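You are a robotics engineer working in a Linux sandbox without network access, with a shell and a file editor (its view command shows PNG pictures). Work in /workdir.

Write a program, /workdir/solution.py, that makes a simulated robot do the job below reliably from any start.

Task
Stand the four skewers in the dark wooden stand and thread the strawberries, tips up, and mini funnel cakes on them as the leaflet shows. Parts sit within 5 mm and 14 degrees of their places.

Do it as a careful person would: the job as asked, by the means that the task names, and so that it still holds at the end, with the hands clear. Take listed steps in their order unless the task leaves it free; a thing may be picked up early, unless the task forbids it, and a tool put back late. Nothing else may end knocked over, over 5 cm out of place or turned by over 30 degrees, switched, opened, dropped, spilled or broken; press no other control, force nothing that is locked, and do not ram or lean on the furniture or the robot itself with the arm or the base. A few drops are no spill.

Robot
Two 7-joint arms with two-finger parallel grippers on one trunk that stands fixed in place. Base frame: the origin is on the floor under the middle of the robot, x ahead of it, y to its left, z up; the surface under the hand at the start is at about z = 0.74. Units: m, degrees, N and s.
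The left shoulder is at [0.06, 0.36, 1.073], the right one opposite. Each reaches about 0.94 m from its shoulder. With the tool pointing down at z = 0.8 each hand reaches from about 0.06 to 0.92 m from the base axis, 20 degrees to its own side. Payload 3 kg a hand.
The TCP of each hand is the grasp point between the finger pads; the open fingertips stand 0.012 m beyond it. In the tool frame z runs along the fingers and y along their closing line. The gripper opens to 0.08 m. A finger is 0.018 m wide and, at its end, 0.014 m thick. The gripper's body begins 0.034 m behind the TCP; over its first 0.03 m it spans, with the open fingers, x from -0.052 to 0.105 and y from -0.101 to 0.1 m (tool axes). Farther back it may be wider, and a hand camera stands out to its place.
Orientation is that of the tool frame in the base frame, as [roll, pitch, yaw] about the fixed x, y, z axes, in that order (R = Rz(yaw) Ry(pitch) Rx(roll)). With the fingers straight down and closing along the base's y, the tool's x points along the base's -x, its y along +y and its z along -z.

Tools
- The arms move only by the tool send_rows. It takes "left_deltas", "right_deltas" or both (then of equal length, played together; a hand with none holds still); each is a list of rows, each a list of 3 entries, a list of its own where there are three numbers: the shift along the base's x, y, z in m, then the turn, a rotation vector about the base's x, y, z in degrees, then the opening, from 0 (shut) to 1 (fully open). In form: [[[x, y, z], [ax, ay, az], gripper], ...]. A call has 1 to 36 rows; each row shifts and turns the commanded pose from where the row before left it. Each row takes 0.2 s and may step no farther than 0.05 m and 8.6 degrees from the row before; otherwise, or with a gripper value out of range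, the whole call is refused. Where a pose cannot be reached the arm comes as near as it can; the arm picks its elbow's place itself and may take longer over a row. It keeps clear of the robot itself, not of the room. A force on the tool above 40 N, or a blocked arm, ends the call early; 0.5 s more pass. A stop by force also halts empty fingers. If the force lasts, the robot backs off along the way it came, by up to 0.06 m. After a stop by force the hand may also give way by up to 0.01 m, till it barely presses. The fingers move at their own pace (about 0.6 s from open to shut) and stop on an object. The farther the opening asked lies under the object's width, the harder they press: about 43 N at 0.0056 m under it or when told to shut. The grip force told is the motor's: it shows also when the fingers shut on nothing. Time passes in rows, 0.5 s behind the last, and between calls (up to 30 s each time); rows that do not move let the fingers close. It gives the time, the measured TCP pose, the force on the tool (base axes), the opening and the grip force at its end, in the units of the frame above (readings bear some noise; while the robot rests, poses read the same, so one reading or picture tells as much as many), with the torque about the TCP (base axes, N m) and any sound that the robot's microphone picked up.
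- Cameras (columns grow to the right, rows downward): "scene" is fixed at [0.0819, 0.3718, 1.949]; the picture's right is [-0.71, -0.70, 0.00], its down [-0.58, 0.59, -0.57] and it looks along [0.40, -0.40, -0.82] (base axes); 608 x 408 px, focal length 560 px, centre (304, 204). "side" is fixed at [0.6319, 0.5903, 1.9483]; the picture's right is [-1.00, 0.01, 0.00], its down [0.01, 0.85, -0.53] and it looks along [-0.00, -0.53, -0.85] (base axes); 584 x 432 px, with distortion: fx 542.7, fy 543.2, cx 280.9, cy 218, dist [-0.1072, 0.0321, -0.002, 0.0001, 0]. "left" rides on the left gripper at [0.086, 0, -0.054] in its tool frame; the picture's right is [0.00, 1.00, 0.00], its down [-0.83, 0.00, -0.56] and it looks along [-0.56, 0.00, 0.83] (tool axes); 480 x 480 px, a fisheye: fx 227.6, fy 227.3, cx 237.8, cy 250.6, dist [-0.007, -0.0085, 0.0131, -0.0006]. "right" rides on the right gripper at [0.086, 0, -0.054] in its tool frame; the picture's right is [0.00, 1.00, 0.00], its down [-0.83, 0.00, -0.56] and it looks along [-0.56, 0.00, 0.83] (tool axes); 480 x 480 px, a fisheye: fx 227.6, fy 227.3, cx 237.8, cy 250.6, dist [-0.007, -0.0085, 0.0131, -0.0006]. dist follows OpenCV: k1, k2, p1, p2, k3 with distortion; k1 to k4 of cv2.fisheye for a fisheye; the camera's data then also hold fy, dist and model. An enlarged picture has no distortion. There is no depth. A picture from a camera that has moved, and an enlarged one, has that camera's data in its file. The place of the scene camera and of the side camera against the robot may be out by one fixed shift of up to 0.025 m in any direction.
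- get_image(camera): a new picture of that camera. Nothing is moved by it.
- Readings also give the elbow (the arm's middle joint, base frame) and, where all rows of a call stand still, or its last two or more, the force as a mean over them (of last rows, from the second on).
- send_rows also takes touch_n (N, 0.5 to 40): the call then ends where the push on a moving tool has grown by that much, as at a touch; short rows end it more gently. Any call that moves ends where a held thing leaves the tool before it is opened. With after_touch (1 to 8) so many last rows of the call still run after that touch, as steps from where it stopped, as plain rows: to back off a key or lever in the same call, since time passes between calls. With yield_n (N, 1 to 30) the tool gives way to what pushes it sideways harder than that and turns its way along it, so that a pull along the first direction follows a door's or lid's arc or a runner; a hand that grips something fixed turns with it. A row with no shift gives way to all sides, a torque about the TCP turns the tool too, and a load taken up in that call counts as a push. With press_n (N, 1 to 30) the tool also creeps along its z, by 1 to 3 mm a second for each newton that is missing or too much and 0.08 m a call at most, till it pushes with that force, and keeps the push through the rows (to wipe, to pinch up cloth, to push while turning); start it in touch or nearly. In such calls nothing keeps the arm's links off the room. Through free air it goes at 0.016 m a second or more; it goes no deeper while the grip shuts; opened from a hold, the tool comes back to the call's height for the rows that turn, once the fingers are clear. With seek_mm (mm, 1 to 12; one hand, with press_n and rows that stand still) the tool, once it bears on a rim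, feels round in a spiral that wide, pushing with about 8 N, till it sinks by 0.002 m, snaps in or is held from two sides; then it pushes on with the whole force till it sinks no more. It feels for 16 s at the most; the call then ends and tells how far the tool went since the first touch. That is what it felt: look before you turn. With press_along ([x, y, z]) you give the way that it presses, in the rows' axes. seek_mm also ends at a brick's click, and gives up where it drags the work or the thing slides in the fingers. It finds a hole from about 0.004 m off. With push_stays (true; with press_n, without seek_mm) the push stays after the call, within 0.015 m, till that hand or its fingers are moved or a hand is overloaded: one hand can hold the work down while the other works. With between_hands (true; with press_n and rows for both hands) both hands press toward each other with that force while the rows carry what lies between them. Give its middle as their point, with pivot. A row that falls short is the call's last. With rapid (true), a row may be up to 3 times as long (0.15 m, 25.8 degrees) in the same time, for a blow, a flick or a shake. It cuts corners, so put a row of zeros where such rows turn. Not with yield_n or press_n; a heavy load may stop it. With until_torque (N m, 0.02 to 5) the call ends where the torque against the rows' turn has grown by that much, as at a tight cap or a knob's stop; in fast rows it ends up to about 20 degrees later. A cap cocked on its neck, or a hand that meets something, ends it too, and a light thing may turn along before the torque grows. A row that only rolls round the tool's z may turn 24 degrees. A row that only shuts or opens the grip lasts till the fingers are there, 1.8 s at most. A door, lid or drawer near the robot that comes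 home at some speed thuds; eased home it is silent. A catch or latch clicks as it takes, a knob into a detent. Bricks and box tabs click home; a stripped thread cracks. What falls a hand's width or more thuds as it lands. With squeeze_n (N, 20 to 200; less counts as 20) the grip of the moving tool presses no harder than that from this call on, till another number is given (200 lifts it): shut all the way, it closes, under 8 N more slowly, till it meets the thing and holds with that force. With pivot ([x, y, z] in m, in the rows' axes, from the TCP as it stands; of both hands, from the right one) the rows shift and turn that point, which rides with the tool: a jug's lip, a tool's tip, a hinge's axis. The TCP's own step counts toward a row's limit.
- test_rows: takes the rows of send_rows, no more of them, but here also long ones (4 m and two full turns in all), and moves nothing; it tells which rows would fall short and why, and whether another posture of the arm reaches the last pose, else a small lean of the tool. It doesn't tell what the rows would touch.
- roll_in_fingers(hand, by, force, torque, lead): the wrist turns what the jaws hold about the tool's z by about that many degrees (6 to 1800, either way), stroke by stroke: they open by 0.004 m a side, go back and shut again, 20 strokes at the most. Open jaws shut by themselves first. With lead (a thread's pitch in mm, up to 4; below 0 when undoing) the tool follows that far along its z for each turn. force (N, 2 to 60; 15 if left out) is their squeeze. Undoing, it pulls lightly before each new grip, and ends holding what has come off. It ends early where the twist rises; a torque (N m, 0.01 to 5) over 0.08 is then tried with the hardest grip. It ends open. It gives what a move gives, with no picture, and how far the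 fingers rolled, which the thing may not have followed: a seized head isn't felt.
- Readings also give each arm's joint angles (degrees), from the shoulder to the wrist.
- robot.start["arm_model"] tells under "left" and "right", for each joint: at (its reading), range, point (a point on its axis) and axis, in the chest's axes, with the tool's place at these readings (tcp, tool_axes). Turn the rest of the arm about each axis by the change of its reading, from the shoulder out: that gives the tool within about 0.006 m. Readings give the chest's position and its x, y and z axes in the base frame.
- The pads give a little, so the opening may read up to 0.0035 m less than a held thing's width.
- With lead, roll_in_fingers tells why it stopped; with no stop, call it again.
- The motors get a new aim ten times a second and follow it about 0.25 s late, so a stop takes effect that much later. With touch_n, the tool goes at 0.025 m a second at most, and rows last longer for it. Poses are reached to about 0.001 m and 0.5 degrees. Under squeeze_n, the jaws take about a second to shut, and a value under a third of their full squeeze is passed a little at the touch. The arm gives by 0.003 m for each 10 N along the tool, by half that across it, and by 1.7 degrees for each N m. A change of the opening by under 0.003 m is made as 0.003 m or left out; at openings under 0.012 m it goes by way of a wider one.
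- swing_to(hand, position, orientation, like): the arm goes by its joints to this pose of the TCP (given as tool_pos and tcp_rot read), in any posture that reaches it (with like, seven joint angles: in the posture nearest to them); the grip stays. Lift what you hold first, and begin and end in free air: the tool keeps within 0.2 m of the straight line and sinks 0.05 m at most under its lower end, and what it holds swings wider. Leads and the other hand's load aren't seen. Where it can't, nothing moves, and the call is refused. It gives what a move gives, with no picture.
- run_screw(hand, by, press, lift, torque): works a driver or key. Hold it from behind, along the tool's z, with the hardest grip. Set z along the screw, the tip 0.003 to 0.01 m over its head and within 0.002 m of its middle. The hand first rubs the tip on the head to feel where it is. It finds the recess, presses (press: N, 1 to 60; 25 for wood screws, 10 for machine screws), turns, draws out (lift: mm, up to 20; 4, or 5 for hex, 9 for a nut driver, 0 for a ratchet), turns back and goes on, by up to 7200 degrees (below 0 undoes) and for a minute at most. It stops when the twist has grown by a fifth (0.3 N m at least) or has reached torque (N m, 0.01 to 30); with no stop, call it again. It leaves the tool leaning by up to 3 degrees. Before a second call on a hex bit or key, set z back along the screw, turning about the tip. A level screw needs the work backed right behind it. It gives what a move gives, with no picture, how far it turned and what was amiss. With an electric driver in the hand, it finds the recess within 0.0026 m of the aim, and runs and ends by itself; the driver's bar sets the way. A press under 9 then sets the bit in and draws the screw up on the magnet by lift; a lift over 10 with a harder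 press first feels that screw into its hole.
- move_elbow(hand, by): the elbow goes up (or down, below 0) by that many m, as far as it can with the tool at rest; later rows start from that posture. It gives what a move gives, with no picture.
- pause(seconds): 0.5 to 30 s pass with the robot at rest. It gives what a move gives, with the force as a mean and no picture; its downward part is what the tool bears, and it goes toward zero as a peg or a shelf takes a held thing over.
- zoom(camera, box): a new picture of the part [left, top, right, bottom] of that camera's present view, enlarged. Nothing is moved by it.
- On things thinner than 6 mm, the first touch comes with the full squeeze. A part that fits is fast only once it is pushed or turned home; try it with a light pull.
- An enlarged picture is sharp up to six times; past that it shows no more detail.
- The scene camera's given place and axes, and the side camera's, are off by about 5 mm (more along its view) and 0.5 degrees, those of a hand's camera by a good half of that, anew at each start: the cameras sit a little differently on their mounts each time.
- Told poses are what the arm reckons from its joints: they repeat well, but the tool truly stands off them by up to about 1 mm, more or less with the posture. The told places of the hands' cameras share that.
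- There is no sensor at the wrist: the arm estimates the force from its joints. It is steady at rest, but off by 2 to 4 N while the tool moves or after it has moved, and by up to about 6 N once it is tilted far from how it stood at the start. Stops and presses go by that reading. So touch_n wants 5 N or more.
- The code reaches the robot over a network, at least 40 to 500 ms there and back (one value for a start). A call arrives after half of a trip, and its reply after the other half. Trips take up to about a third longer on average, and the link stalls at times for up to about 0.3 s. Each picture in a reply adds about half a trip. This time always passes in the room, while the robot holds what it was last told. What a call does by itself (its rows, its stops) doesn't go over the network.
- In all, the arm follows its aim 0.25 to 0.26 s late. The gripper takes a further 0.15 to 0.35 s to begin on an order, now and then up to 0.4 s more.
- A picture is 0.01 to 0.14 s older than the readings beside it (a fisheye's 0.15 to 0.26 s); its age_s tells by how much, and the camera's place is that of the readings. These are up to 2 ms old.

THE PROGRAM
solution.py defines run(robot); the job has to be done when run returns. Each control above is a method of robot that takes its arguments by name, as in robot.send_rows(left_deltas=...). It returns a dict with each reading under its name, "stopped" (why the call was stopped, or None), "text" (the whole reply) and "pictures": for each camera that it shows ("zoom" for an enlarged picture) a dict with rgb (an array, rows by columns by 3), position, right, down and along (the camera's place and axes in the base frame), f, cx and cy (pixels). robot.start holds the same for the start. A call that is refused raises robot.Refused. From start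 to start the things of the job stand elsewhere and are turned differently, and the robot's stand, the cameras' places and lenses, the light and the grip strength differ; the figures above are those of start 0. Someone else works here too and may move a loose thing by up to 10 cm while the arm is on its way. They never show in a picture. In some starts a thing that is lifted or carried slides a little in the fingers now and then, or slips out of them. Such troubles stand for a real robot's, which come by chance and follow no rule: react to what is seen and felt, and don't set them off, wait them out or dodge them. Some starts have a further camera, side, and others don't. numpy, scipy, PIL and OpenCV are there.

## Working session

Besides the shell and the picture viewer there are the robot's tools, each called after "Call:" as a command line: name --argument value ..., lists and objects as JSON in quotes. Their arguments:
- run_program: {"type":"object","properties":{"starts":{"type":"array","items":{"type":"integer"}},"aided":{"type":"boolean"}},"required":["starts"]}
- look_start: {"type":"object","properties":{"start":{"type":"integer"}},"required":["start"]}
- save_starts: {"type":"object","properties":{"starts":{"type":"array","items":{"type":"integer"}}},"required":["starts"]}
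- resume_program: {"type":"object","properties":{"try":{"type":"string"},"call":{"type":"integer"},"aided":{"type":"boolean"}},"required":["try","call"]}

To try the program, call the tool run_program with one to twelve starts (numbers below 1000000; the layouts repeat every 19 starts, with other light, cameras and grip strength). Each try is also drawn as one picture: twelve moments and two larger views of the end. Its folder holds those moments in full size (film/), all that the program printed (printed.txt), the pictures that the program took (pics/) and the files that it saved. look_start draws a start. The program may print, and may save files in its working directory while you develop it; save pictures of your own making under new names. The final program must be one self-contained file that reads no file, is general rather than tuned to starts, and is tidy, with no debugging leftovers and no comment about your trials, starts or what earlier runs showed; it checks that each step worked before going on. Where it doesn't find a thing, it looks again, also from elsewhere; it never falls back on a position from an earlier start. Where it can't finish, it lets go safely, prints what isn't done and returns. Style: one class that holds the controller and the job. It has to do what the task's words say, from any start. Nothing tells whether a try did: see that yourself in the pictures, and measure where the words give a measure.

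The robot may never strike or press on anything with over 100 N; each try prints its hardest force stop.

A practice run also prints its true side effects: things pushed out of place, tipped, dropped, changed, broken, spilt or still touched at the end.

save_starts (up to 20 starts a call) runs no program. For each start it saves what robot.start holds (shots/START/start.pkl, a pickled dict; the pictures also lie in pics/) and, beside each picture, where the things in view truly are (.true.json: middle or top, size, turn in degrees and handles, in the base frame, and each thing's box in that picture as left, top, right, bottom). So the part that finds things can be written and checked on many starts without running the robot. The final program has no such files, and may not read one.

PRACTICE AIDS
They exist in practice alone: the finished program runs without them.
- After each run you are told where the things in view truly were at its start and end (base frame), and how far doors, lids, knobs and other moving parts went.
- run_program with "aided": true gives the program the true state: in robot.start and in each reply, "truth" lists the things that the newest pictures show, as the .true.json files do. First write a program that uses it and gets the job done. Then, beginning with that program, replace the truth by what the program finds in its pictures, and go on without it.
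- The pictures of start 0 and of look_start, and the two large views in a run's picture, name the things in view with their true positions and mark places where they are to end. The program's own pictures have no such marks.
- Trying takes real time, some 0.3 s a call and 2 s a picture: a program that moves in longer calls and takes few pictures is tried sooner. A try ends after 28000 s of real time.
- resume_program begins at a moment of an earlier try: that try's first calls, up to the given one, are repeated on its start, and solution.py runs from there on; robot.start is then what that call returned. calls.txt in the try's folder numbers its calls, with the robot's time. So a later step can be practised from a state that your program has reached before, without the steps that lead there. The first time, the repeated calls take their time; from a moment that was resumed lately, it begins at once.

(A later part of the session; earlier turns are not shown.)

Call:
run_program --starts '[129,130,131,132,133,134,135,136,137,138,139,140]' --aided false

```text
start 129: the program ran to its end; ended at 1110 s after 761 calls; force stops 0; side effects: none; picture: runs/045_start129/film.png
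truly, at the start (base frame, m): bamboo skewer middle [0.55, 0.075, 0.818], turned -90.0 degrees; cored strawberry middle [0.575, 0.132, 0.769], turned 78.0 degrees; mini funnel cake middle [0.514, -0.195, 0.76], turned 87.0 degrees; cored strawberry middle [0.483, 0.177, 0.763], turned 158.0 degrees; bamboo skewer middle [0.55, 0.005, 0.818], turned -90.0 degrees; mini funnel cake middle [0.571, -0.487, 0.748], turned 162.0 degrees; cored strawberry middle [0.596, 0.324, 0.769], turned -9.0 degrees; mini funnel cake middle [0.557, -0.385, 0.76], turned -176.0 degrees; bamboo skewer middle [0.55, -0.065, 0.818], turned -90.0 degrees; mini funnel cake middle [0.775, -0.311, 0.76], turned 171.0 degrees; cored strawberry middle [0.623, 0.219, 0.769], turned 121.0 degrees; mini funnel cake middle [0.642, -0.387, 0.76], turned 161.0 degrees; bamboo skewer middle [0.55, -0.135, 0.818], turned -90.0 degrees; cored strawberry middle [0.699, 0.234, 0.769], turned 159.0 degrees; mini funnel cake middle [0.795, -0.429, 0.76], turned -111.0 degrees; cored strawberry middle [0.787, 0.365, 0.769], turned -139.0 degrees
truly, at the end (base frame, m): bamboo skewer middle [0.69, 0.084, 0.828], turned -54.0 degrees; cored strawberry middle [0.69, -0.143, 0.815], turned 112.0 degrees; mini funnel cake middle [0.69, 0.007, 0.806], turned 101.0 degrees; cored strawberry middle [0.69, -0.143, 0.865], turned 6.0 degrees; bamboo skewer middle [0.69, 0.008, 0.828], turned -85.0 degrees; mini funnel cake middle [0.69, -0.068, 0.856], turned 141.0 degrees; cored strawberry middle [0.691, -0.068, 0.831], turned -42.0 degrees; mini funnel cake middle [0.69, -0.144, 0.84], turned -152.0 degrees; bamboo skewer middle [0.69, -0.068, 0.828], turned -112.0 degrees; mini funnel cake middle [0.689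, -0.068, 0.806], turned -143.0 degrees; cored strawberry middle [0.691, 0.084, 0.815], turned 94.0 degrees; mini funnel cake middle [0.691, 0.083, 0.84], turned -86.0 degrees; bamboo skewer middle [0.69, -0.144, 0.828], turned -104.0 degrees; cored strawberry middle [0.689, 0.008, 0.831], turned 149.0 degrees; mini funnel cake middle [0.69, 0.007, 0.856], turned -36.0 degrees; cored strawberry middle [0.691, 0.083, 0.865], turned -133.0 degrees

start 130: the program ran to its end; ended at 1130 s after 787 calls; force stops 0; side effects: none; picture: runs/045_start130/film.png
truly, at the start (base frame, m): bamboo skewer middle [0.55, 0.075, 0.818], turned -90.0 degrees; cored strawberry middle [0.485, 0.115, 0.763], turned 62.0 degrees; mini funnel cake middle [0.494, -0.199, 0.758], turned -3.0 degrees; cored strawberry middle [0.478, 0.232, 0.757], turned 141.0 degrees; bamboo skewer middle [0.55, 0.005, 0.818], turned -90.0 degrees; mini funnel cake middle [0.575, -0.314, 0.76], turned 71.0 degrees; cored strawberry middle [0.582, 0.36, 0.769], turned -12.0 degrees; mini funnel cake middle [0.584, -0.465, 0.758], turned -116.0 degrees; bamboo skewer middle [0.55, -0.065, 0.818], turned -90.0 degrees; mini funnel cake middle [0.764, -0.301, 0.76], turned 162.0 degrees; cored strawberry middle [0.726, 0.211, 0.769], turned 87.0 degrees; mini funnel cake middle [0.677, -0.284, 0.76], turned -27.0 degrees; bamboo skewer middle [0.55, -0.135, 0.818], turned -90.0 degrees; cored strawberry middle [0.757, 0.282, 0.769], turned 93.0 degrees; mini funnel cake middle [0.722, -0.451, 0.76], turned -85.0 degrees; cored strawberry middle [0.625, 0.274, 0.769], turned 2.0 degrees
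truly, at the end (base frame, m): bamboo skewer middle [0.69, 0.084, 0.828], turned -101.0 degrees; cored strawberry middle [0.689, -0.144, 0.815], turned -38.0 degrees; mini funnel cake middle [0.691, 0.084, 0.84], turned 101.0 degrees; cored strawberry middle [0.69, -0.143, 0.865], turned 27.0 degrees; bamboo skewer middle [0.69, 0.008, 0.828], turned -112.0 degrees; mini funnel cake middle [0.69, -0.144, 0.84], turned 85.0 degrees; cored strawberry middle [0.69, 0.084, 0.865], turned -41.0 degrees; mini funnel cake middle [0.69, -0.068, 0.856], turned -115.0 degrees; bamboo skewer middle [0.69, -0.068, 0.828], turned -67.0 degrees; mini funnel cake middle [0.69, -0.067, 0.806], turned -180.0 degrees; cored strawberry middle [0.691, 0.084, 0.815], turned 77.0 degrees; mini funnel cake middle [0.69, 0.008, 0.806], turned 6.0 degrees; bamboo skewer middle [0.69, -0.144, 0.828], turned -96.0 degrees; cored strawberry middle [0.689, -0.068, 0.831], turned 61.0 degrees; mini funnel cake middle [0.69, 0.008, 0.856], turned -44.0 degrees; cored strawberry middle [0.691, 0.008, 0.831], turned -9.0 degrees

start 131: the program ran to its end; ended at 992 s after 822 calls; force stops 0; side effects: none; picture: runs/045_start131/film.png
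truly, at the start (base frame, m): bamboo skewer middle [0.55, -0.025, 0.818], turned -90.0 degrees; cored strawberry middle [0.602, 0.168, 0.769], turned -50.0 degrees; mini funnel cake middle [0.468, -0.354, 0.748], turned 135.0 degrees; cored strawberry middle [0.455, 0.024, 0.757], turned -145.0 degrees; bamboo skewer middle [0.55, -0.095, 0.818], turned -90.0 degrees; mini funnel cake middle [0.605, -0.396, 0.76], turned 143.0 degrees; cored strawberry middle [0.576, 0.268, 0.769], turned 76.0 degrees; mini funnel cake middle [0.58, -0.591, 0.748], turned -174.0 degrees; bamboo skewer middle [0.55, -0.165, 0.818], turned -90.0 degrees; mini funnel cake middle [0.787, -0.529, 0.76], turned 3.0 degrees; cored strawberry middle [0.763, 0.223, 0.769], turned 168.0 degrees; mini funnel cake middle [0.796, -0.432, 0.76], turned -29.0 degrees; bamboo skewer middle [0.55, -0.235, 0.818], turned -90.0 degrees; cored strawberry middle [0.689, 0.213, 0.769], turned -159.0 degrees; mini funnel cake middle [0.68, -0.545, 0.76], turned 6.0 degrees; cored strawberry middle [0.742, 0.291, 0.769], turned 81.0 degrees
truly, at the end (base frame, m): bamboo skewer middle [0.69, -0.016, 0.828], turned -73.0 degrees; cored strawberry middle [0.69, -0.167, 0.831], turned -75.0 degrees; mini funnel cake middle [0.691, -0.016, 0.84], turned -152.0 degrees; cored strawberry middle [0.69, -0.244, 0.815], turned 105.0 degrees; bamboo skewer middle [0.69, -0.092, 0.828], turned -83.0 degrees; mini funnel cake middle [0.691, -0.091, 0.806], turned 176.0 degrees; cored strawberry middle [0.691, -0.017, 0.865], turned 50.0 degrees; mini funnel cake middle [0.691, -0.169, 0.856], turned 159.0 degrees; bamboo skewer middle [0.69, -0.168, 0.828], turned -115.0 degrees; mini funnel cake middle [0.69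, -0.243, 0.84], turned 48.0 degrees; cored strawberry middle [0.691, -0.092, 0.831], turned 70.0 degrees; mini funnel cake middle [0.69, -0.169, 0.806], turned 15.0 degrees; bamboo skewer middle [0.69, -0.244, 0.828], turned -126.0 degrees; cored strawberry middle [0.691, -0.016, 0.815], turned 158.0 degrees; mini funnel cake middle [0.691, -0.093, 0.856], turned 49.0 degrees; cored strawberry middle [0.69, -0.243, 0.865], turned 24.0 degrees

start 132: the program ran to its end; ended at 1077 s after 804 calls; force stops 0; side effects: none; picture: runs/045_start132/film.png
truly, at the start (base frame, m): bamboo skewer middle [0.6, -0.025, 0.818], turned -90.0 degrees; cored strawberry middle [0.519, 0.049, 0.757], turned 115.0 degrees; mini funnel cake middle [0.644, -0.314, 0.76], turned 105.0 degrees; cored strawberry middle [0.564, 0.129, 0.769], turned -161.0 degrees; bamboo skewer middle [0.6, -0.095, 0.818], turned -90.0 degrees; mini funnel cake middle [0.65, -0.493, 0.76], turned -180.0 degrees; cored strawberry middle [0.651, 0.314, 0.763], turned -154.0 degrees; mini funnel cake middle [0.632, -0.595, 0.748], turned 22.0 degrees; bamboo skewer middle [0.6, -0.165, 0.818], turned -90.0 degrees; mini funnel cake middle [0.825, -0.543, 0.76], turned -179.0 degrees; cored strawberry middle [0.801, 0.1, 0.769], turned -8.0 degrees; mini funnel cake middle [0.838, -0.471, 0.76], turned 107.0 degrees; bamboo skewer middle [0.6, -0.235, 0.818], turned -90.0 degrees; cored strawberry middle [0.703, 0.186, 0.769], turned -81.0 degrees; mini funnel cake middle [0.802, -0.371, 0.76], turned 62.0 degrees; cored strawberry middle [0.689, 0.113, 0.769], turned 21.0 degrees
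truly, at the end (base frame, m): bamboo skewer middle [0.74, -0.168, 0.828], turned -83.0 degrees; cored strawberry middle [0.74, -0.245, 0.815], turned 155.0 degrees; mini funnel cake middle [0.739, -0.092, 0.806], turned 122.0 degrees; cored strawberry middle [0.739, -0.093, 0.831], turned 176.0 degrees; bamboo skewer middle [0.74, -0.244, 0.828], turned -102.0 degrees; mini funnel cake middle [0.74, -0.245, 0.84], turned -149.0 degrees; cored strawberry middle [0.741, -0.244, 0.865], turned 89.0 degrees; mini funnel cake middle [0.74, -0.17, 0.856], turned -11.0 degrees; bamboo skewer middle [0.74, -0.016, 0.828], turned -65.0 degrees; mini funnel cake middle [0.739, -0.094, 0.856], turned -152.0 degrees; cored strawberry middle [0.74, -0.169, 0.831], turned 75.0 degrees; mini funnel cake middle [0.74, -0.015, 0.84], turned 80.0 degrees; bamboo skewer middle [0.74, -0.093, 0.828], turned -95.0 degrees; cored strawberry middle [0.74, -0.016, 0.865], turned -164.0 degrees; mini funnel cake middle [0.739, -0.168, 0.806], turned 90.0 degrees; cored strawberry middle [0.74, -0.015, 0.815], turned -53.0 degrees

start 133: the program ran to its end; ended at 1250 s after 871 calls; force stops 0; side effects: none; picture: runs/045_start133/film.png
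truly, at the start (base frame, m): bamboo skewer middle [0.6, -0.075, 0.818], turned -90.0 degrees; cored strawberry middle [0.533, 0.02, 0.763], turned -136.0 degrees; mini funnel cake middle [0.516, -0.332, 0.748], turned -105.0 degrees; cored strawberry middle [0.621, 0.041, 0.769], turned 99.0 degrees; bamboo skewer middle [0.6, -0.145, 0.818], turned -90.0 degrees; mini funnel cake middle [0.588, -0.445, 0.76], turned -175.0 degrees; cored strawberry middle [0.64, 0.246, 0.769], turned -172.0 degrees; mini funnel cake middle [0.652, -0.533, 0.76], turned -157.0 degrees; bamboo skewer middle [0.6, -0.215, 0.818], turned -90.0 degrees; mini funnel cake middle [0.666, -0.423, 0.76], turned 102.0 degrees; cored strawberry middle [0.842, 0.081, 0.769], turned 72.0 degrees; mini funnel cake middle [0.843, -0.496, 0.76], turned -36.0 degrees; bamboo skewer middle [0.6, -0.285, 0.818], turned -90.0 degrees; cored strawberry middle [0.683, 0.046, 0.769], turned -7.0 degrees; mini funnel cake middle [0.737, -0.597, 0.76], turned -48.0 degrees; cored strawberry middle [0.767, 0.141, 0.769], turned -138.0 degrees
truly, at the end (base frame, m): bamboo skewer middle [0.74, -0.066, 0.828], turned -74.0 degrees; cored strawberry middle [0.74, -0.141, 0.831], turned -144.0 degrees; mini funnel cake middle [0.74, -0.218, 0.806], turned -57.0 degrees; cored strawberry middle [0.74, -0.294, 0.815], turned 64.0 degrees; bamboo skewer middle [0.74, -0.142, 0.828], turned -129.0 degrees; mini funnel cake middle [0.74, -0.067, 0.84], turned -136.0 degrees; cored strawberry middle [0.741, -0.293, 0.865], turned -160.0 degrees; mini funnel cake middle [0.741, -0.293, 0.84], turned -140.0 degrees; bamboo skewer middle [0.74, -0.217, 0.828], turned -106.0 degrees; mini funnel cake middle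 [0.74, -0.14, 0.806], turned 118.0 degrees; cored strawberry middle [0.74, -0.218, 0.831], turned -61.0 degrees; mini funnel cake middle [0.741, -0.217, 0.856], turned -3.0 degrees; bamboo skewer middle [0.74, -0.294, 0.828], turned -115.0 degrees; cored strawberry middle [0.74, -0.065, 0.815], turned -98.0 degrees; mini funnel cake middle [0.74, -0.142, 0.856], turned -17.0 degrees; cored strawberry middle [0.741, -0.066, 0.865], turned -124.0 degrees
Setback: the berry is not seen between the fingers
Setback: no berry is seen at place 3
Setback: no berry is seen at place 3

start 134: the program ran to its end; ended at 1116 s after 755 calls; force stops 0; side effects: none; picture: runs/045_start134/film.png
truly, at the start (base frame, m): bamboo skewer middle [0.55, -0.025, 0.818], turned -90.0 degrees; cored strawberry middle [0.559, 0.026, 0.769], turned -164.0 degrees; mini funnel cake middle [0.58, -0.306, 0.76], turned -36.0 degrees; cored strawberry middle [0.576, 0.12, 0.769], turned -37.0 degrees; bamboo skewer middle [0.55, -0.095, 0.818], turned -90.0 degrees; mini funnel cake middle [0.602, -0.423, 0.76], turned -23.0 degrees; cored strawberry middle [0.58, 0.314, 0.763], turned 59.0 degrees; mini funnel cake middle [0.574, -0.54, 0.76], turned -142.0 degrees; bamboo skewer middle [0.55, -0.165, 0.818], turned -90.0 degrees; mini funnel cake middle [0.697, -0.351, 0.76], turned 111.0 degrees; cored strawberry middle [0.625, 0.221, 0.769], turned 154.0 degrees; mini funnel cake middle [0.69, -0.429, 0.76], turned 178.0 degrees; bamboo skewer middle [0.55, -0.235, 0.818], turned -90.0 degrees; cored strawberry middle [0.674, 0.109, 0.769], turned -161.0 degrees; mini funnel cake middle [0.774, -0.484, 0.76], turned -1.0 degrees; cored strawberry middle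 [0.753, 0.216, 0.769], turned -70.0 degrees
truly, at the end (base frame, m): bamboo skewer middle [0.69, -0.244, 0.828], turned -145.0 degrees; cored strawberry middle [0.691, -0.245, 0.815], turned 178.0 degrees; mini funnel cake middle [0.69, -0.092, 0.806], turned -23.0 degrees; cored strawberry middle [0.689, -0.244, 0.865], turned -74.0 degrees; bamboo skewer middle [0.69, -0.016, 0.828], turned -65.0 degrees; mini funnel cake middle [0.69, -0.245, 0.84], turned -9.0 degrees; cored strawberry middle [0.69, -0.016, 0.865], turned -85.0 degrees; mini funnel cake middle [0.69, -0.169, 0.856], turned -105.0 degrees; bamboo skewer middle [0.69, -0.092, 0.828], turned -106.0 degrees; mini funnel cake middle [0.689, -0.168, 0.806], turned 116.0 degrees; cored strawberry middle [0.69, -0.092, 0.831], turned 76.0 degrees; mini funnel cake middle [0.689, -0.017, 0.84], turned -135.0 degrees; bamboo skewer middle [0.69, -0.168, 0.828], turned -114.0 degrees; cored strawberry middle [0.69, -0.168, 0.831], turned -163.0 degrees; mini funnel cake middle [0.69, -0.093, 0.856], turned 50.0 degrees; cored strawberry middle [0.69, -0.016, 0.815], turned -91.0 degrees

start 135: the program ran to its end; ended at 1191 s after 758 calls; force stops 0; side effects: none; picture: runs/045_start135/film.png
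truly, at the start (base frame, m): bamboo skewer middle [0.55, 0.025, 0.818], turned -90.0 degrees; cored strawberry middle [0.485, 0.178, 0.763], turned 59.0 degrees; mini funnel cake middle [0.463, -0.22, 0.748], turned 159.0 degrees; cored strawberry middle [0.477, 0.082, 0.757], turned -48.0 degrees; bamboo skewer middle [0.55, -0.045, 0.818], turned -90.0 degrees; mini funnel cake middle [0.602, -0.373, 0.76], turned -23.0 degrees; cored strawberry middle [0.603, 0.366, 0.763], turned -56.0 degrees; mini funnel cake middle [0.609, -0.522, 0.756], turned 65.0 degrees; bamboo skewer middle [0.55, -0.115, 0.818], turned -90.0 degrees; mini funnel cake middle [0.72, -0.308, 0.76], turned -100.0 degrees; cored strawberry middle [0.767, 0.326, 0.769], turned -56.0 degrees; mini funnel cake middle [0.774, -0.43, 0.76], turned -64.0 degrees; bamboo skewer middle [0.55, -0.185, 0.818], turned -90.0 degrees; cored strawberry middle [0.624, 0.217, 0.769], turned 155.0 degrees; mini funnel cake middle [0.708, -0.52, 0.757], turned 67.0 degrees; cored strawberry middle [0.7, 0.169, 0.769], turned -17.0 degrees
truly, at the end (base frame, m): bamboo skewer middle [0.69, 0.034, 0.828], turned -112.0 degrees; cored strawberry middle [0.689, -0.119, 0.831], turned 78.0 degrees; mini funnel cake middle [0.691, -0.119, 0.806], turned -136.0 degrees; cored strawberry middle [0.69, -0.195, 0.815], turned -168.0 degrees; bamboo skewer middle [0.69, -0.042, 0.828], turned -104.0 degrees; mini funnel cake middle [0.69, 0.034, 0.84], turned 13.0 degrees; cored strawberry middle [0.69, -0.195, 0.865], turned -177.0 degrees; mini funnel cake middle [0.689, -0.118, 0.856], turned 61.0 degrees; bamboo skewer middle [0.69, -0.118, 0.828], turned -106.0 degrees; mini funnel cake middle [0.69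, -0.042, 0.806], turned -78.0 degrees; cored strawberry middle [0.69, 0.033, 0.865], turned -80.0 degrees; mini funnel cake middle [0.69, -0.195, 0.84], turned -20.0 degrees; bamboo skewer middle [0.69, -0.194, 0.828], turned -74.0 degrees; cored strawberry middle [0.69, -0.042, 0.831], turned 132.0 degrees; mini funnel cake middle [0.689, -0.042, 0.856], turned 62.0 degrees; cored strawberry middle [0.689, 0.034, 0.815], turned -31.0 degrees

start 136: the program ran to its end; ended at 1100 s after 852 calls; force stops 0; side effects: none; picture: runs/045_start136/film.png
truly, at the start (base frame, m): bamboo skewer middle [0.55, 0.075, 0.818], turned -90.0 degrees; cored strawberry middle [0.592, 0.445, 0.756], turned -7.0 degrees; mini funnel cake middle [0.472, -0.238, 0.748], turned 162.0 degrees; cored strawberry middle [0.558, 0.166, 0.769], turned -137.0 degrees; bamboo skewer middle [0.55, 0.005, 0.818], turned -90.0 degrees; mini funnel cake middle [0.573, -0.35, 0.76], turned -94.0 degrees; cored strawberry middle [0.582, 0.29, 0.769], turned 159.0 degrees; mini funnel cake middle [0.592, -0.487, 0.748], turned -79.0 degrees; bamboo skewer middle [0.55, -0.065, 0.818], turned -90.0 degrees; mini funnel cake middle [0.608, -0.246, 0.76], turned 80.0 degrees; cored strawberry middle [0.733, 0.371, 0.769], turned 167.0 degrees; mini funnel cake middle [0.78, -0.38, 0.76], turned 33.0 degrees; bamboo skewer middle [0.55, -0.135, 0.818], turned -90.0 degrees; cored strawberry middle [0.652, 0.308, 0.769], turned 33.0 degrees; mini funnel cake middle [0.78, -0.273, 0.76], turned -48.0 degrees; cored strawberry middle [0.659, 0.38, 0.769], turned 17.0 degrees
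truly, at the end (base frame, m): bamboo skewer middle [0.69, 0.084, 0.828], turned -105.0 degrees; cored strawberry middle [0.69, -0.144, 0.865], turned 119.0 degrees; mini funnel cake middle [0.689, 0.084, 0.84], turned -61.0 degrees; cored strawberry middle [0.689, -0.144, 0.815], turned -166.0 degrees; bamboo skewer middle [0.69, 0.008, 0.828], turned -113.0 degrees; mini funnel cake middle [0.69, -0.143, 0.84], turned -84.0 degrees; cored strawberry middle [0.689, 0.008, 0.831], turned 143.0 degrees; mini funnel cake middle [0.69, -0.069, 0.856], turned -103.0 degrees; bamboo skewer middle [0.69, -0.068, 0.828], turned -111.0 degrees; mini funnel cake middle [0.689, 0.009, 0.806], turned 102.0 degrees; cored strawberry middle [0.69, -0.069, 0.831], turned 133.0 degrees; mini funnel cake middle [0.69, 0.008, 0.856], turned 95.0 degrees; bamboo skewer middle [0.69, -0.144, 0.828], turned -118.0 degrees; cored strawberry middle [0.69, 0.084, 0.815], turned 94.0 degrees; mini funnel cake middle [0.691, -0.067, 0.806], turned -33.0 degrees; cored strawberry middle [0.691, 0.083, 0.865], turned -11.0 degrees

start 137: the program ran to its end; ended at 1278 s after 891 calls; force stops 0; side effects: none; picture: runs/045_start137/film.png
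truly, at the start (base frame, m): bamboo skewer middle [0.6, 0.025, 0.818], turned -90.0 degrees; cored strawberry middle [0.646, 0.238, 0.769], turned 170.0 degrees; mini funnel cake middle [0.578, -0.289, 0.76], turned 28.0 degrees; cored strawberry middle [0.52, 0.162, 0.757], turned -179.0 degrees; bamboo skewer middle [0.6, -0.045, 0.818], turned -90.0 degrees; mini funnel cake middle [0.652, -0.373, 0.76], turned -23.0 degrees; cored strawberry middle [0.566, 0.098, 0.769], turned -132.0 degrees; mini funnel cake middle [0.648, -0.474, 0.76], turned -90.0 degrees; bamboo skewer middle [0.6, -0.115, 0.818], turned -90.0 degrees; mini funnel cake middle [0.831, -0.359, 0.76], turned 70.0 degrees; cored strawberry middle [0.667, 0.303, 0.769], turned -28.0 degrees; mini funnel cake middle [0.74, -0.349, 0.76], turned -166.0 degrees; bamboo skewer middle [0.6, -0.185, 0.818], turned -90.0 degrees; cored strawberry middle [0.767, 0.175, 0.769], turned -101.0 degrees; mini funnel cake middle [0.772, -0.485, 0.76], turned 71.0 degrees; cored strawberry middle [0.789, 0.275, 0.769], turned 0.0 degrees
truly, at the end (base frame, m): bamboo skewer middle [0.74, -0.194, 0.828], turned -135.0 degrees; cored strawberry middle [0.739, -0.118, 0.831], turned 172.0 degrees; mini funnel cake middle [0.741, -0.041, 0.806], turned 47.0 degrees; cored strawberry middle [0.74, -0.042, 0.831], turned 68.0 degrees; bamboo skewer middle [0.74, -0.118, 0.828], turned -125.0 degrees; mini funnel cake middle [0.74, -0.192, 0.84], turned -11.0 degrees; cored strawberry middle [0.74, -0.195, 0.815], turned -157.0 degrees; mini funnel cake middle [0.74, -0.042, 0.856], turned -55.0 degrees; bamboo skewer middle [0.74, 0.035, 0.828], turned -68.0 degrees; mini funnel cake middle [0.739, 0.035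, 0.84], turned 79.0 degrees; cored strawberry middle [0.74, -0.193, 0.865], turned -88.0 degrees; mini funnel cake middle [0.738, -0.118, 0.806], turned 123.0 degrees; bamboo skewer middle [0.74, -0.041, 0.828], turned -65.0 degrees; cored strawberry middle [0.74, 0.035, 0.815], turned -111.0 degrees; mini funnel cake middle [0.739, -0.118, 0.856], turned 91.0 degrees; cored strawberry middle [0.74, 0.033, 0.865], turned -22.0 degrees
Setback: the fingers did not find the cake
Setback: no cake is seen at place 3
Setback: no cake is seen at place 3

start 138: the program ran to its end; ended at 1177 s after 770 calls; force stops 0; side effects: none; picture: runs/045_start138/film.png
truly, at the start (base frame, m): bamboo skewer middle [0.55, -0.025, 0.818], turned -90.0 degrees; cored strawberry middle [0.477, 0.129, 0.757], turned 139.0 degrees; mini funnel cake middle [0.472, -0.276, 0.748], turned -26.0 degrees; cored strawberry middle [0.525, 0.043, 0.769], turned 49.0 degrees; bamboo skewer middle [0.55, -0.095, 0.818], turned -90.0 degrees; mini funnel cake middle [0.574, -0.404, 0.76], turned -3.0 degrees; cored strawberry middle [0.596, 0.146, 0.769], turned 84.0 degrees; mini funnel cake middle [0.596, -0.555, 0.76], turned 159.0 degrees; bamboo skewer middle [0.55, -0.165, 0.818], turned -90.0 degrees; mini funnel cake middle [0.777, -0.443, 0.76], turned 3.0 degrees; cored strawberry middle [0.697, 0.091, 0.769], turned 111.0 degrees; mini funnel cake middle [0.7, -0.402, 0.76], turned 89.0 degrees; bamboo skewer middle [0.55, -0.235, 0.818], turned -90.0 degrees; cored strawberry middle [0.618, 0.075, 0.769], turned 57.0 degrees; mini funnel cake middle [0.794, -0.353, 0.76], turned 90.0 degrees; cored strawberry middle [0.779, 0.195, 0.769], turned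 52.0 degrees
truly, at the end (base frame, m): bamboo skewer middle [0.69, -0.016, 0.828], turned -77.0 degrees; cored strawberry middle [0.691, -0.244, 0.865], turned -166.0 degrees; mini funnel cake middle [0.689, -0.017, 0.84], turned 42.0 degrees; cored strawberry middle [0.69, -0.168, 0.831], turned 23.0 degrees; bamboo skewer middle [0.69, -0.092, 0.828], turned -66.0 degrees; mini funnel cake middle [0.691, -0.245, 0.84], turned 16.0 degrees; cored strawberry middle [0.69, -0.017, 0.865], turned 70.0 degrees; mini funnel cake middle [0.69, -0.169, 0.856], turned -164.0 degrees; bamboo skewer middle [0.69, -0.168, 0.828], turned -138.0 degrees; mini funnel cake middle [0.69, -0.093, 0.856], turned 46.0 degrees; cored strawberry middle [0.69, -0.093, 0.831], turned 38.0 degrees; mini funnel cake middle [0.688, -0.169, 0.806], turned 132.0 degrees; bamboo skewer middle [0.69, -0.244, 0.828], turned -78.0 degrees; cored strawberry middle [0.69, -0.245, 0.815], turned 40.0 degrees; mini funnel cake middle [0.691, -0.091, 0.806], turned 154.0 degrees; cored strawberry middle [0.69, -0.017, 0.815], turned 44.0 degrees

start 139: the program ran to its end; ended at 1051 s after 773 calls; force stops 0; side effects: none; picture: runs/045_start139/film.png
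truly, at the start (base frame, m): bamboo skewer middle [0.55, 0.025, 0.818], turned -90.0 degrees; cored strawberry middle [0.588, 0.297, 0.769], turned -175.0 degrees; mini funnel cake middle [0.579, -0.267, 0.76], turned 159.0 degrees; cored strawberry middle [0.471, 0.107, 0.757], turned -102.0 degrees; bamboo skewer middle [0.55, -0.045, 0.818], turned -90.0 degrees; mini funnel cake middle [0.602, -0.373, 0.76], turned -23.0 degrees; cored strawberry middle [0.531, 0.135, 0.769], turned 114.0 degrees; mini funnel cake middle [0.595, -0.451, 0.76], turned 44.0 degrees; bamboo skewer middle [0.55, -0.115, 0.818], turned -90.0 degrees; mini funnel cake middle [0.779, -0.307, 0.76], turned 59.0 degrees; cored strawberry middle [0.76, 0.171, 0.769], turned -17.0 degrees; mini funnel cake middle [0.69, -0.379, 0.76], turned 178.0 degrees; bamboo skewer middle [0.55, -0.185, 0.818], turned -90.0 degrees; cored strawberry middle [0.675, 0.222, 0.769], turned 57.0 degrees; mini funnel cake middle [0.744, -0.457, 0.76], turned 105.0 degrees; cored strawberry middle [0.681, 0.336, 0.769], turned -172.0 degrees
truly, at the end (base frame, m): bamboo skewer middle [0.69, 0.033, 0.828], turned -103.0 degrees; cored strawberry middle [0.69, 0.033, 0.865], turned 162.0 degrees; mini funnel cake middle [0.689, -0.043, 0.806], turned -180.0 degrees; cored strawberry middle [0.69, -0.119, 0.831], turned 152.0 degrees; bamboo skewer middle [0.69, -0.043, 0.828], turned -87.0 degrees; mini funnel cake middle [0.69, -0.194, 0.84], turned -13.0 degrees; cored strawberry middle [0.689, -0.195, 0.815], turned 106.0 degrees; mini funnel cake middle [0.691, -0.118, 0.856], turned 79.0 degrees; bamboo skewer middle [0.69, -0.118, 0.828], turned -116.0 degrees; mini funnel cake middle [0.691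, -0.119, 0.806], turned 75.0 degrees; cored strawberry middle [0.689, 0.034, 0.815], turned -42.0 degrees; mini funnel cake middle [0.689, 0.034, 0.84], turned -144.0 degrees; bamboo skewer middle [0.69, -0.194, 0.828], turned -115.0 degrees; cored strawberry middle [0.69, -0.042, 0.831], turned 35.0 degrees; mini funnel cake middle [0.69, -0.044, 0.856], turned 137.0 degrees; cored strawberry middle [0.691, -0.194, 0.865], turned -82.0 degrees

start 140: the program ran to its end; ended at 1181 s after 847 calls; force stops 0; side effects: none; picture: runs/045_start140/film.png
truly, at the start (base frame, m): bamboo skewer middle [0.6, 0.025, 0.818], turned -90.0 degrees; cored strawberry middle [0.585, 0.101, 0.769], turned 165.0 degrees; mini funnel cake middle [0.522, -0.245, 0.748], turned -61.0 degrees; cored strawberry middle [0.519, 0.13, 0.757], turned -108.0 degrees; bamboo skewer middle [0.6, -0.045, 0.818], turned -90.0 degrees; mini funnel cake middle [0.646, -0.426, 0.76], turned -18.0 degrees; cored strawberry middle [0.649, 0.267, 0.769], turned -62.0 degrees; mini funnel cake middle [0.624, -0.522, 0.756], turned 3.0 degrees; bamboo skewer middle [0.6, -0.115, 0.818], turned -90.0 degrees; mini funnel cake middle [0.736, -0.348, 0.76], turned 81.0 degrees; cored strawberry middle [0.707, 0.395, 0.756], turned 0.0 degrees; mini funnel cake middle [0.843, -0.371, 0.76], turned 127.0 degrees; bamboo skewer middle [0.6, -0.185, 0.818], turned -90.0 degrees; cored strawberry middle [0.748, 0.181, 0.769], turned 9.0 degrees; mini funnel cake middle [0.734, -0.439, 0.76], turned -109.0 degrees; cored strawberry middle [0.822, 0.294, 0.769], turned -44.0 degrees
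truly, at the end (base frame, m): bamboo skewer middle [0.74, 0.034, 0.828], turned -73.0 degrees; cored strawberry middle [0.74, -0.193, 0.815], turned 114.0 degrees; mini funnel cake middle [0.739, -0.117, 0.806], turned -5.0 degrees; cored strawberry middle [0.739, -0.042, 0.831], turned 150.0 degrees; bamboo skewer middle [0.74, -0.042, 0.828], turned -114.0 degrees; mini funnel cake middle [0.741, -0.042, 0.856], turned 14.0 degrees; cored strawberry middle [0.74, -0.118, 0.831], turned -56.0 degrees; mini funnel cake middle [0.74, -0.118, 0.856], turned 108.0 degrees; bamboo skewer middle [0.74, -0.118, 0.828], turned -90.0 degrees; mini funnel cake middle [0.739, -0.042, 0.806], turned 112.0 degrees; cored strawberry middle [0.74, -0.194, 0.865], turned -155.0 degrees; mini funnel cake middle [0.741, 0.034, 0.84], turned 137.0 degrees; bamboo skewer middle [0.74, -0.194, 0.828], turned -70.0 degrees; cored strawberry middle [0.74, 0.035, 0.815], turned -4.0 degrees; mini funnel cake middle [0.739, -0.195, 0.84], turned -83.0 degrees; cored strawberry middle [0.74, 0.034, 0.865], turned -67.0 degrees
```

```bash
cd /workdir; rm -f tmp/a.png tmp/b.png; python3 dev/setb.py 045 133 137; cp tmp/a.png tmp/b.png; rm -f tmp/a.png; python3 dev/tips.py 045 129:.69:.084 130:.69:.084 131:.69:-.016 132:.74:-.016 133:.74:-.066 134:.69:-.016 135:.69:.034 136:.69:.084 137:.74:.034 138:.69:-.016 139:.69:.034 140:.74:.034
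```

```text
1
129 match tip up / tip down: 0.61/0.49 0.69/0.53 0.61/0.53 0.60/0.47 0.66/0.46 0.60/0.16
130 match tip up / tip down: 0.61/0.46 0.64/0.56 0.62/0.42 0.60/0.20 0.65/0.32 0.58/0.44
131 match tip up / tip down: 0.73/0.61 0.61/0.46 0.61/0.55 0.59/0.55 0.65/0.57 0.57/0.43
132 match tip up / tip down: 0.66/0.60 0.69/0.58 0.68/0.59 0.62/0.52 0.63/0.49 0.63/0.48
133 match tip up / tip down: 0.69/0.57 0.53/0.46 0.63/0.50 0.59/0.54 0.67/0.45 0.63/0.40
134 match tip up / tip down: 0.72/0.63 0.68/0.58 0.60/0.52 0.61/0.54 0.67/0.50 0.59/0.46
135 match tip up / tip down: 0.67/0.51 0.59/0.48 0.61/0.50 0.65/0.50 0.64/0.51 0.55/0.41
136 match tip up / tip down: 0.65/0.51 0.64/0.52 0.63/0.55 0.65/0.56 0.66/0.49 0.57/0.44
137 match tip up / tip down: 0.66/0.51 0.62/0.35 0.65/0.58 0.65/0.54 0.63/0.49 0.55/0.18
138 match tip up / tip down: 0.69/0.57 0.64/0.58 0.58/0.53 0.59/0.51 0.64/0.44 0.63/0.49
139 match tip up / tip down: 0.60/0.55 0.62/0.48 0.61/0.52 0.71/0.61 0.63/0.49 0.58/0.40
140 match tip up / tip down: 0.64/0.51 0.59/0.51 0.72/0.57 0.64/0.55 0.58/0.48 0.67/0.16
```

```bash
cd /workdir && cmp solution.py tmp/sol_045.py && echo same && wc -l solution.py && ls -la tmp/a.png tmp/b.png && ls
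```

```text
same
1432 solution.py
-rw-r--r-- 1 agent agent 1898916 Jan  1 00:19 tmp/a.png
-rw-r--r-- 1 agent agent  325685 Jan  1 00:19 tmp/b.png
__pycache__
dev
mk.sh
pics
runs
shots
solution.py
src
start0
tmp
```

View /workdir/tmp/a.png

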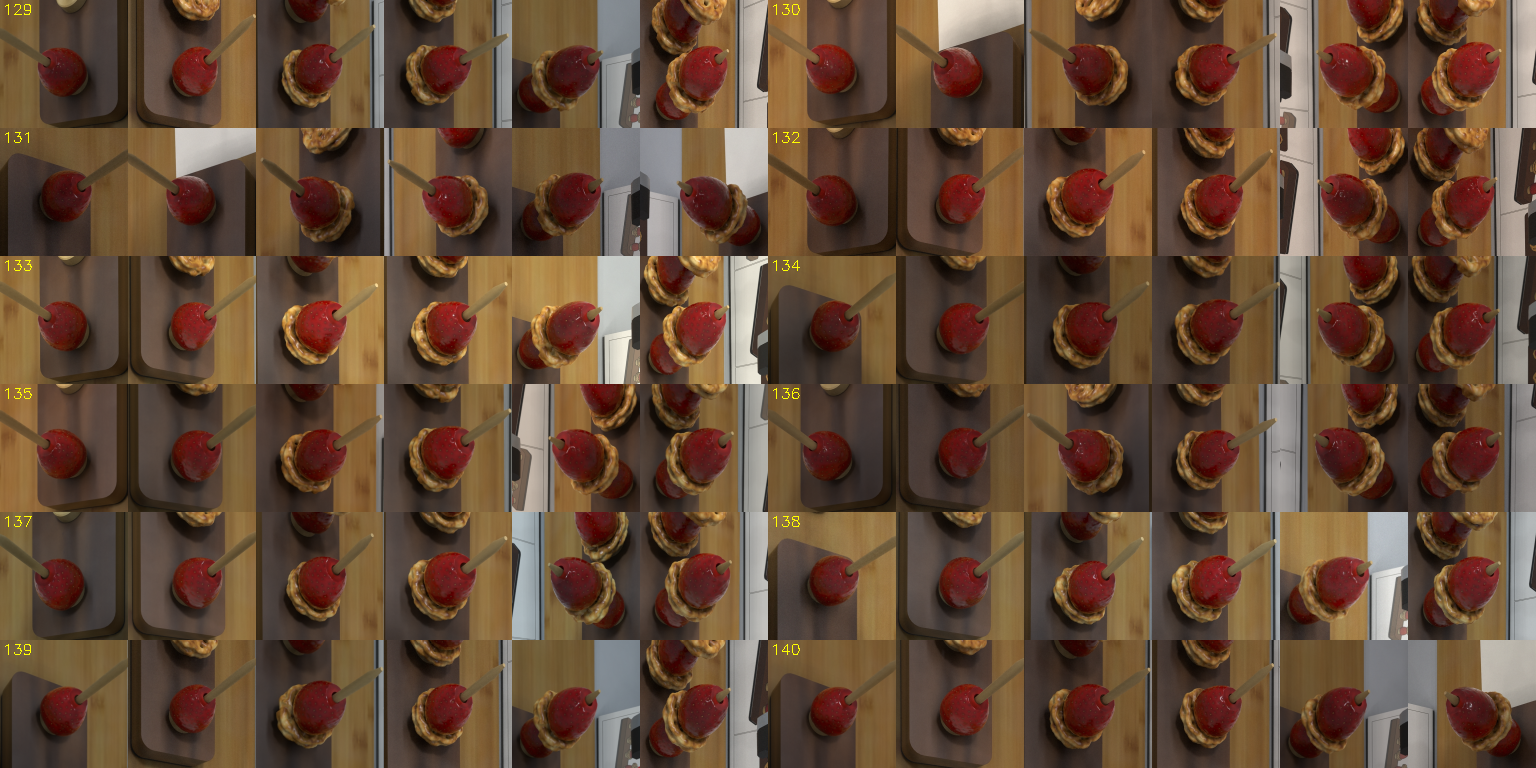

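View /workdir/tmp/b.png

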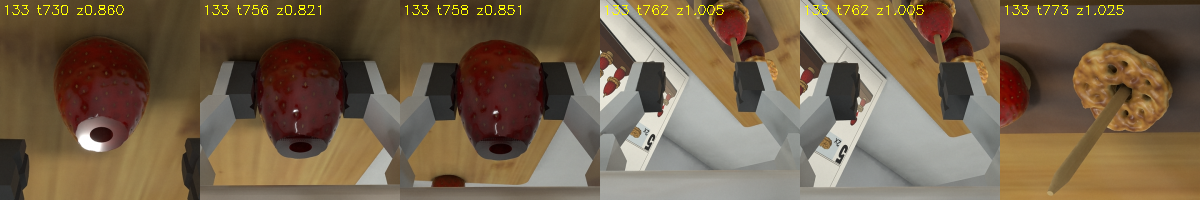

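```bash
cd /workdir && ls runs | tail -30; cat dev/setb.py; for d in $(ls -d runs/045*); do echo "== $d"; ls $d | head -8; done 2>/dev/null | head -60
```

```text
043_start108
043_start109
043_start110
043_start114
043_start117
043_start121
043_start122
043_start128
044_start0
044_start2
044_start28
044_start3
044_start33
044_start35
044_start4
044_start5
044_start6
044_start8
045_start129
045_start130
045_start131
045_start132
045_start133
045_start134
045_start135
045_start136
045_start137
045_start138
045_start139
045_start140
"""python3 dev/setb.py RUN start ... : the pictures taken just before each extra survey"""
import sys,json,glob,cv2,numpy as np
run=sys.argv[1]; rows=[]
for s in sys.argv[2:]:
    d=f'runs/{run}_start{s}/'
    Z=[(f,json.load(open(f))) for f in sorted(glob.glob(d+'pics/*_zoom.json'),key=lambda f:int(f.split('/')[-1].split('_')[0]))]
    T=[float(l.split()[1]) for l in open(d+'calls.txt') if 'zoom' in l]
    sur=[k for k,(f,c) in enumerate(Z) if abs(c['position'][2]-1.0945)<0.003 and c['f']<500 and c['position'][1]<-0.42]
    def failed(k):   # an extra survey is framed by the same three views
        if k<3 or k+9>len(Z): return False
        a=sorted(np.round(Z[j][1]['position'],3).tolist() for j in range(k-3,k)); b=sorted(np.round(Z[j][1]['position'],3).tolist() for j in range(k+6,k+9))
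        return np.abs(np.array(a)-b).max()<0.045
    for k in sur:
        if failed(k):
            tiles=[]
            for j in range(k-8,k-2):
                t=cv2.resize(cv2.imread(Z[j][0].replace('.json','.png')),(200,200),interpolation=cv2.INTER_AREA)
                cv2.putText(t,f"{s} t{T[j]:.0f} z{Z[j][1]['position'][2]:.3f}",(2,14),0,0.45,(0,255,255),1); tiles.append(t)
            rows.append(np.hstack(tiles))
cv2.imwrite('tmp/a.png',np.vstack(rows)); print(len(rows))
== runs/045_start129
calls.txt
film
film.png
pics
printed.txt
solution.py
== runs/045_start130
calls.txt
film
film.png
pics
printed.txt
solution.py
== runs/045_start131
calls.txt
film
film.png
pics
printed.txt
solution.py
== runs/045_start132
calls.txt
film
film.png
pics
printed.txt
solution.py
== runs/045_start133
calls.txt
film
film.png
pics
printed.txt
solution.py
== runs/045_start134
calls.txt
film
film.png
pics
printed.txt
solution.py
== runs/045_start135
calls.txt
film
film.png
pics
printed.txt
solution.py
== runs/045_start136
calls.txt
film
film.png
pics
printed.txt
solution.py
== runs/045_start137
calls.txt
film
film.png
```

```bash
cd /workdir && for s in 129 130 131 132 133 134 135 136 137 138 139 140; do echo "== $s"; cat runs/045_start$s/printed.txt | cut -c1-200 | head -20; cmp runs/045_start$s/solution.py solution.py; done; sed -n 1,30p runs/045_start137/calls.txt | cut -c1-200; wc -l runs/045_start137/calls.txt
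```

```text
== 129
== 130
== 131
== 132
== 133
Setback: the berry is not seen between the fingers
Setback: no berry is seen at place 3
Setback: no berry is seen at place 3
== 134
== 135
== 136
== 137
Setback: the fingers did not find the cake
Setback: no cake is seen at place 3
Setback: no cake is seen at place 3
== 138
== 139
== 140
1 1.1 s send_rows
2 3.8 s send_rows
3 6.4 s send_rows
4 6.6 s zoom
5 7.0 s zoom
6 9.1 s send_rows
7 9.3 s zoom
8 9.7 s zoom
9 11.8 s send_rows
10 12.0 s zoom
11 12.4 s zoom
12 13.8 s send_rows
13 16.8 s send_rows
14 18.8 s send_rows
15 19.0 s zoom
16 19.4 s zoom
17 21.5 s send_rows
18 21.7 s zoom
19 22.1 s zoom
20 24.2 s send_rows
21 24.4 s zoom
22 24.8 s zoom
23 31.8 s send_rows
24 32.0 s zoom
25 32.4 s zoom
26 34.3 s send_rows
27 34.5 s zoom
28 34.9 s zoom
29 36.6 s send_rows
30 36.9 s zoom
891 runs/045_start137/calls.txt
```

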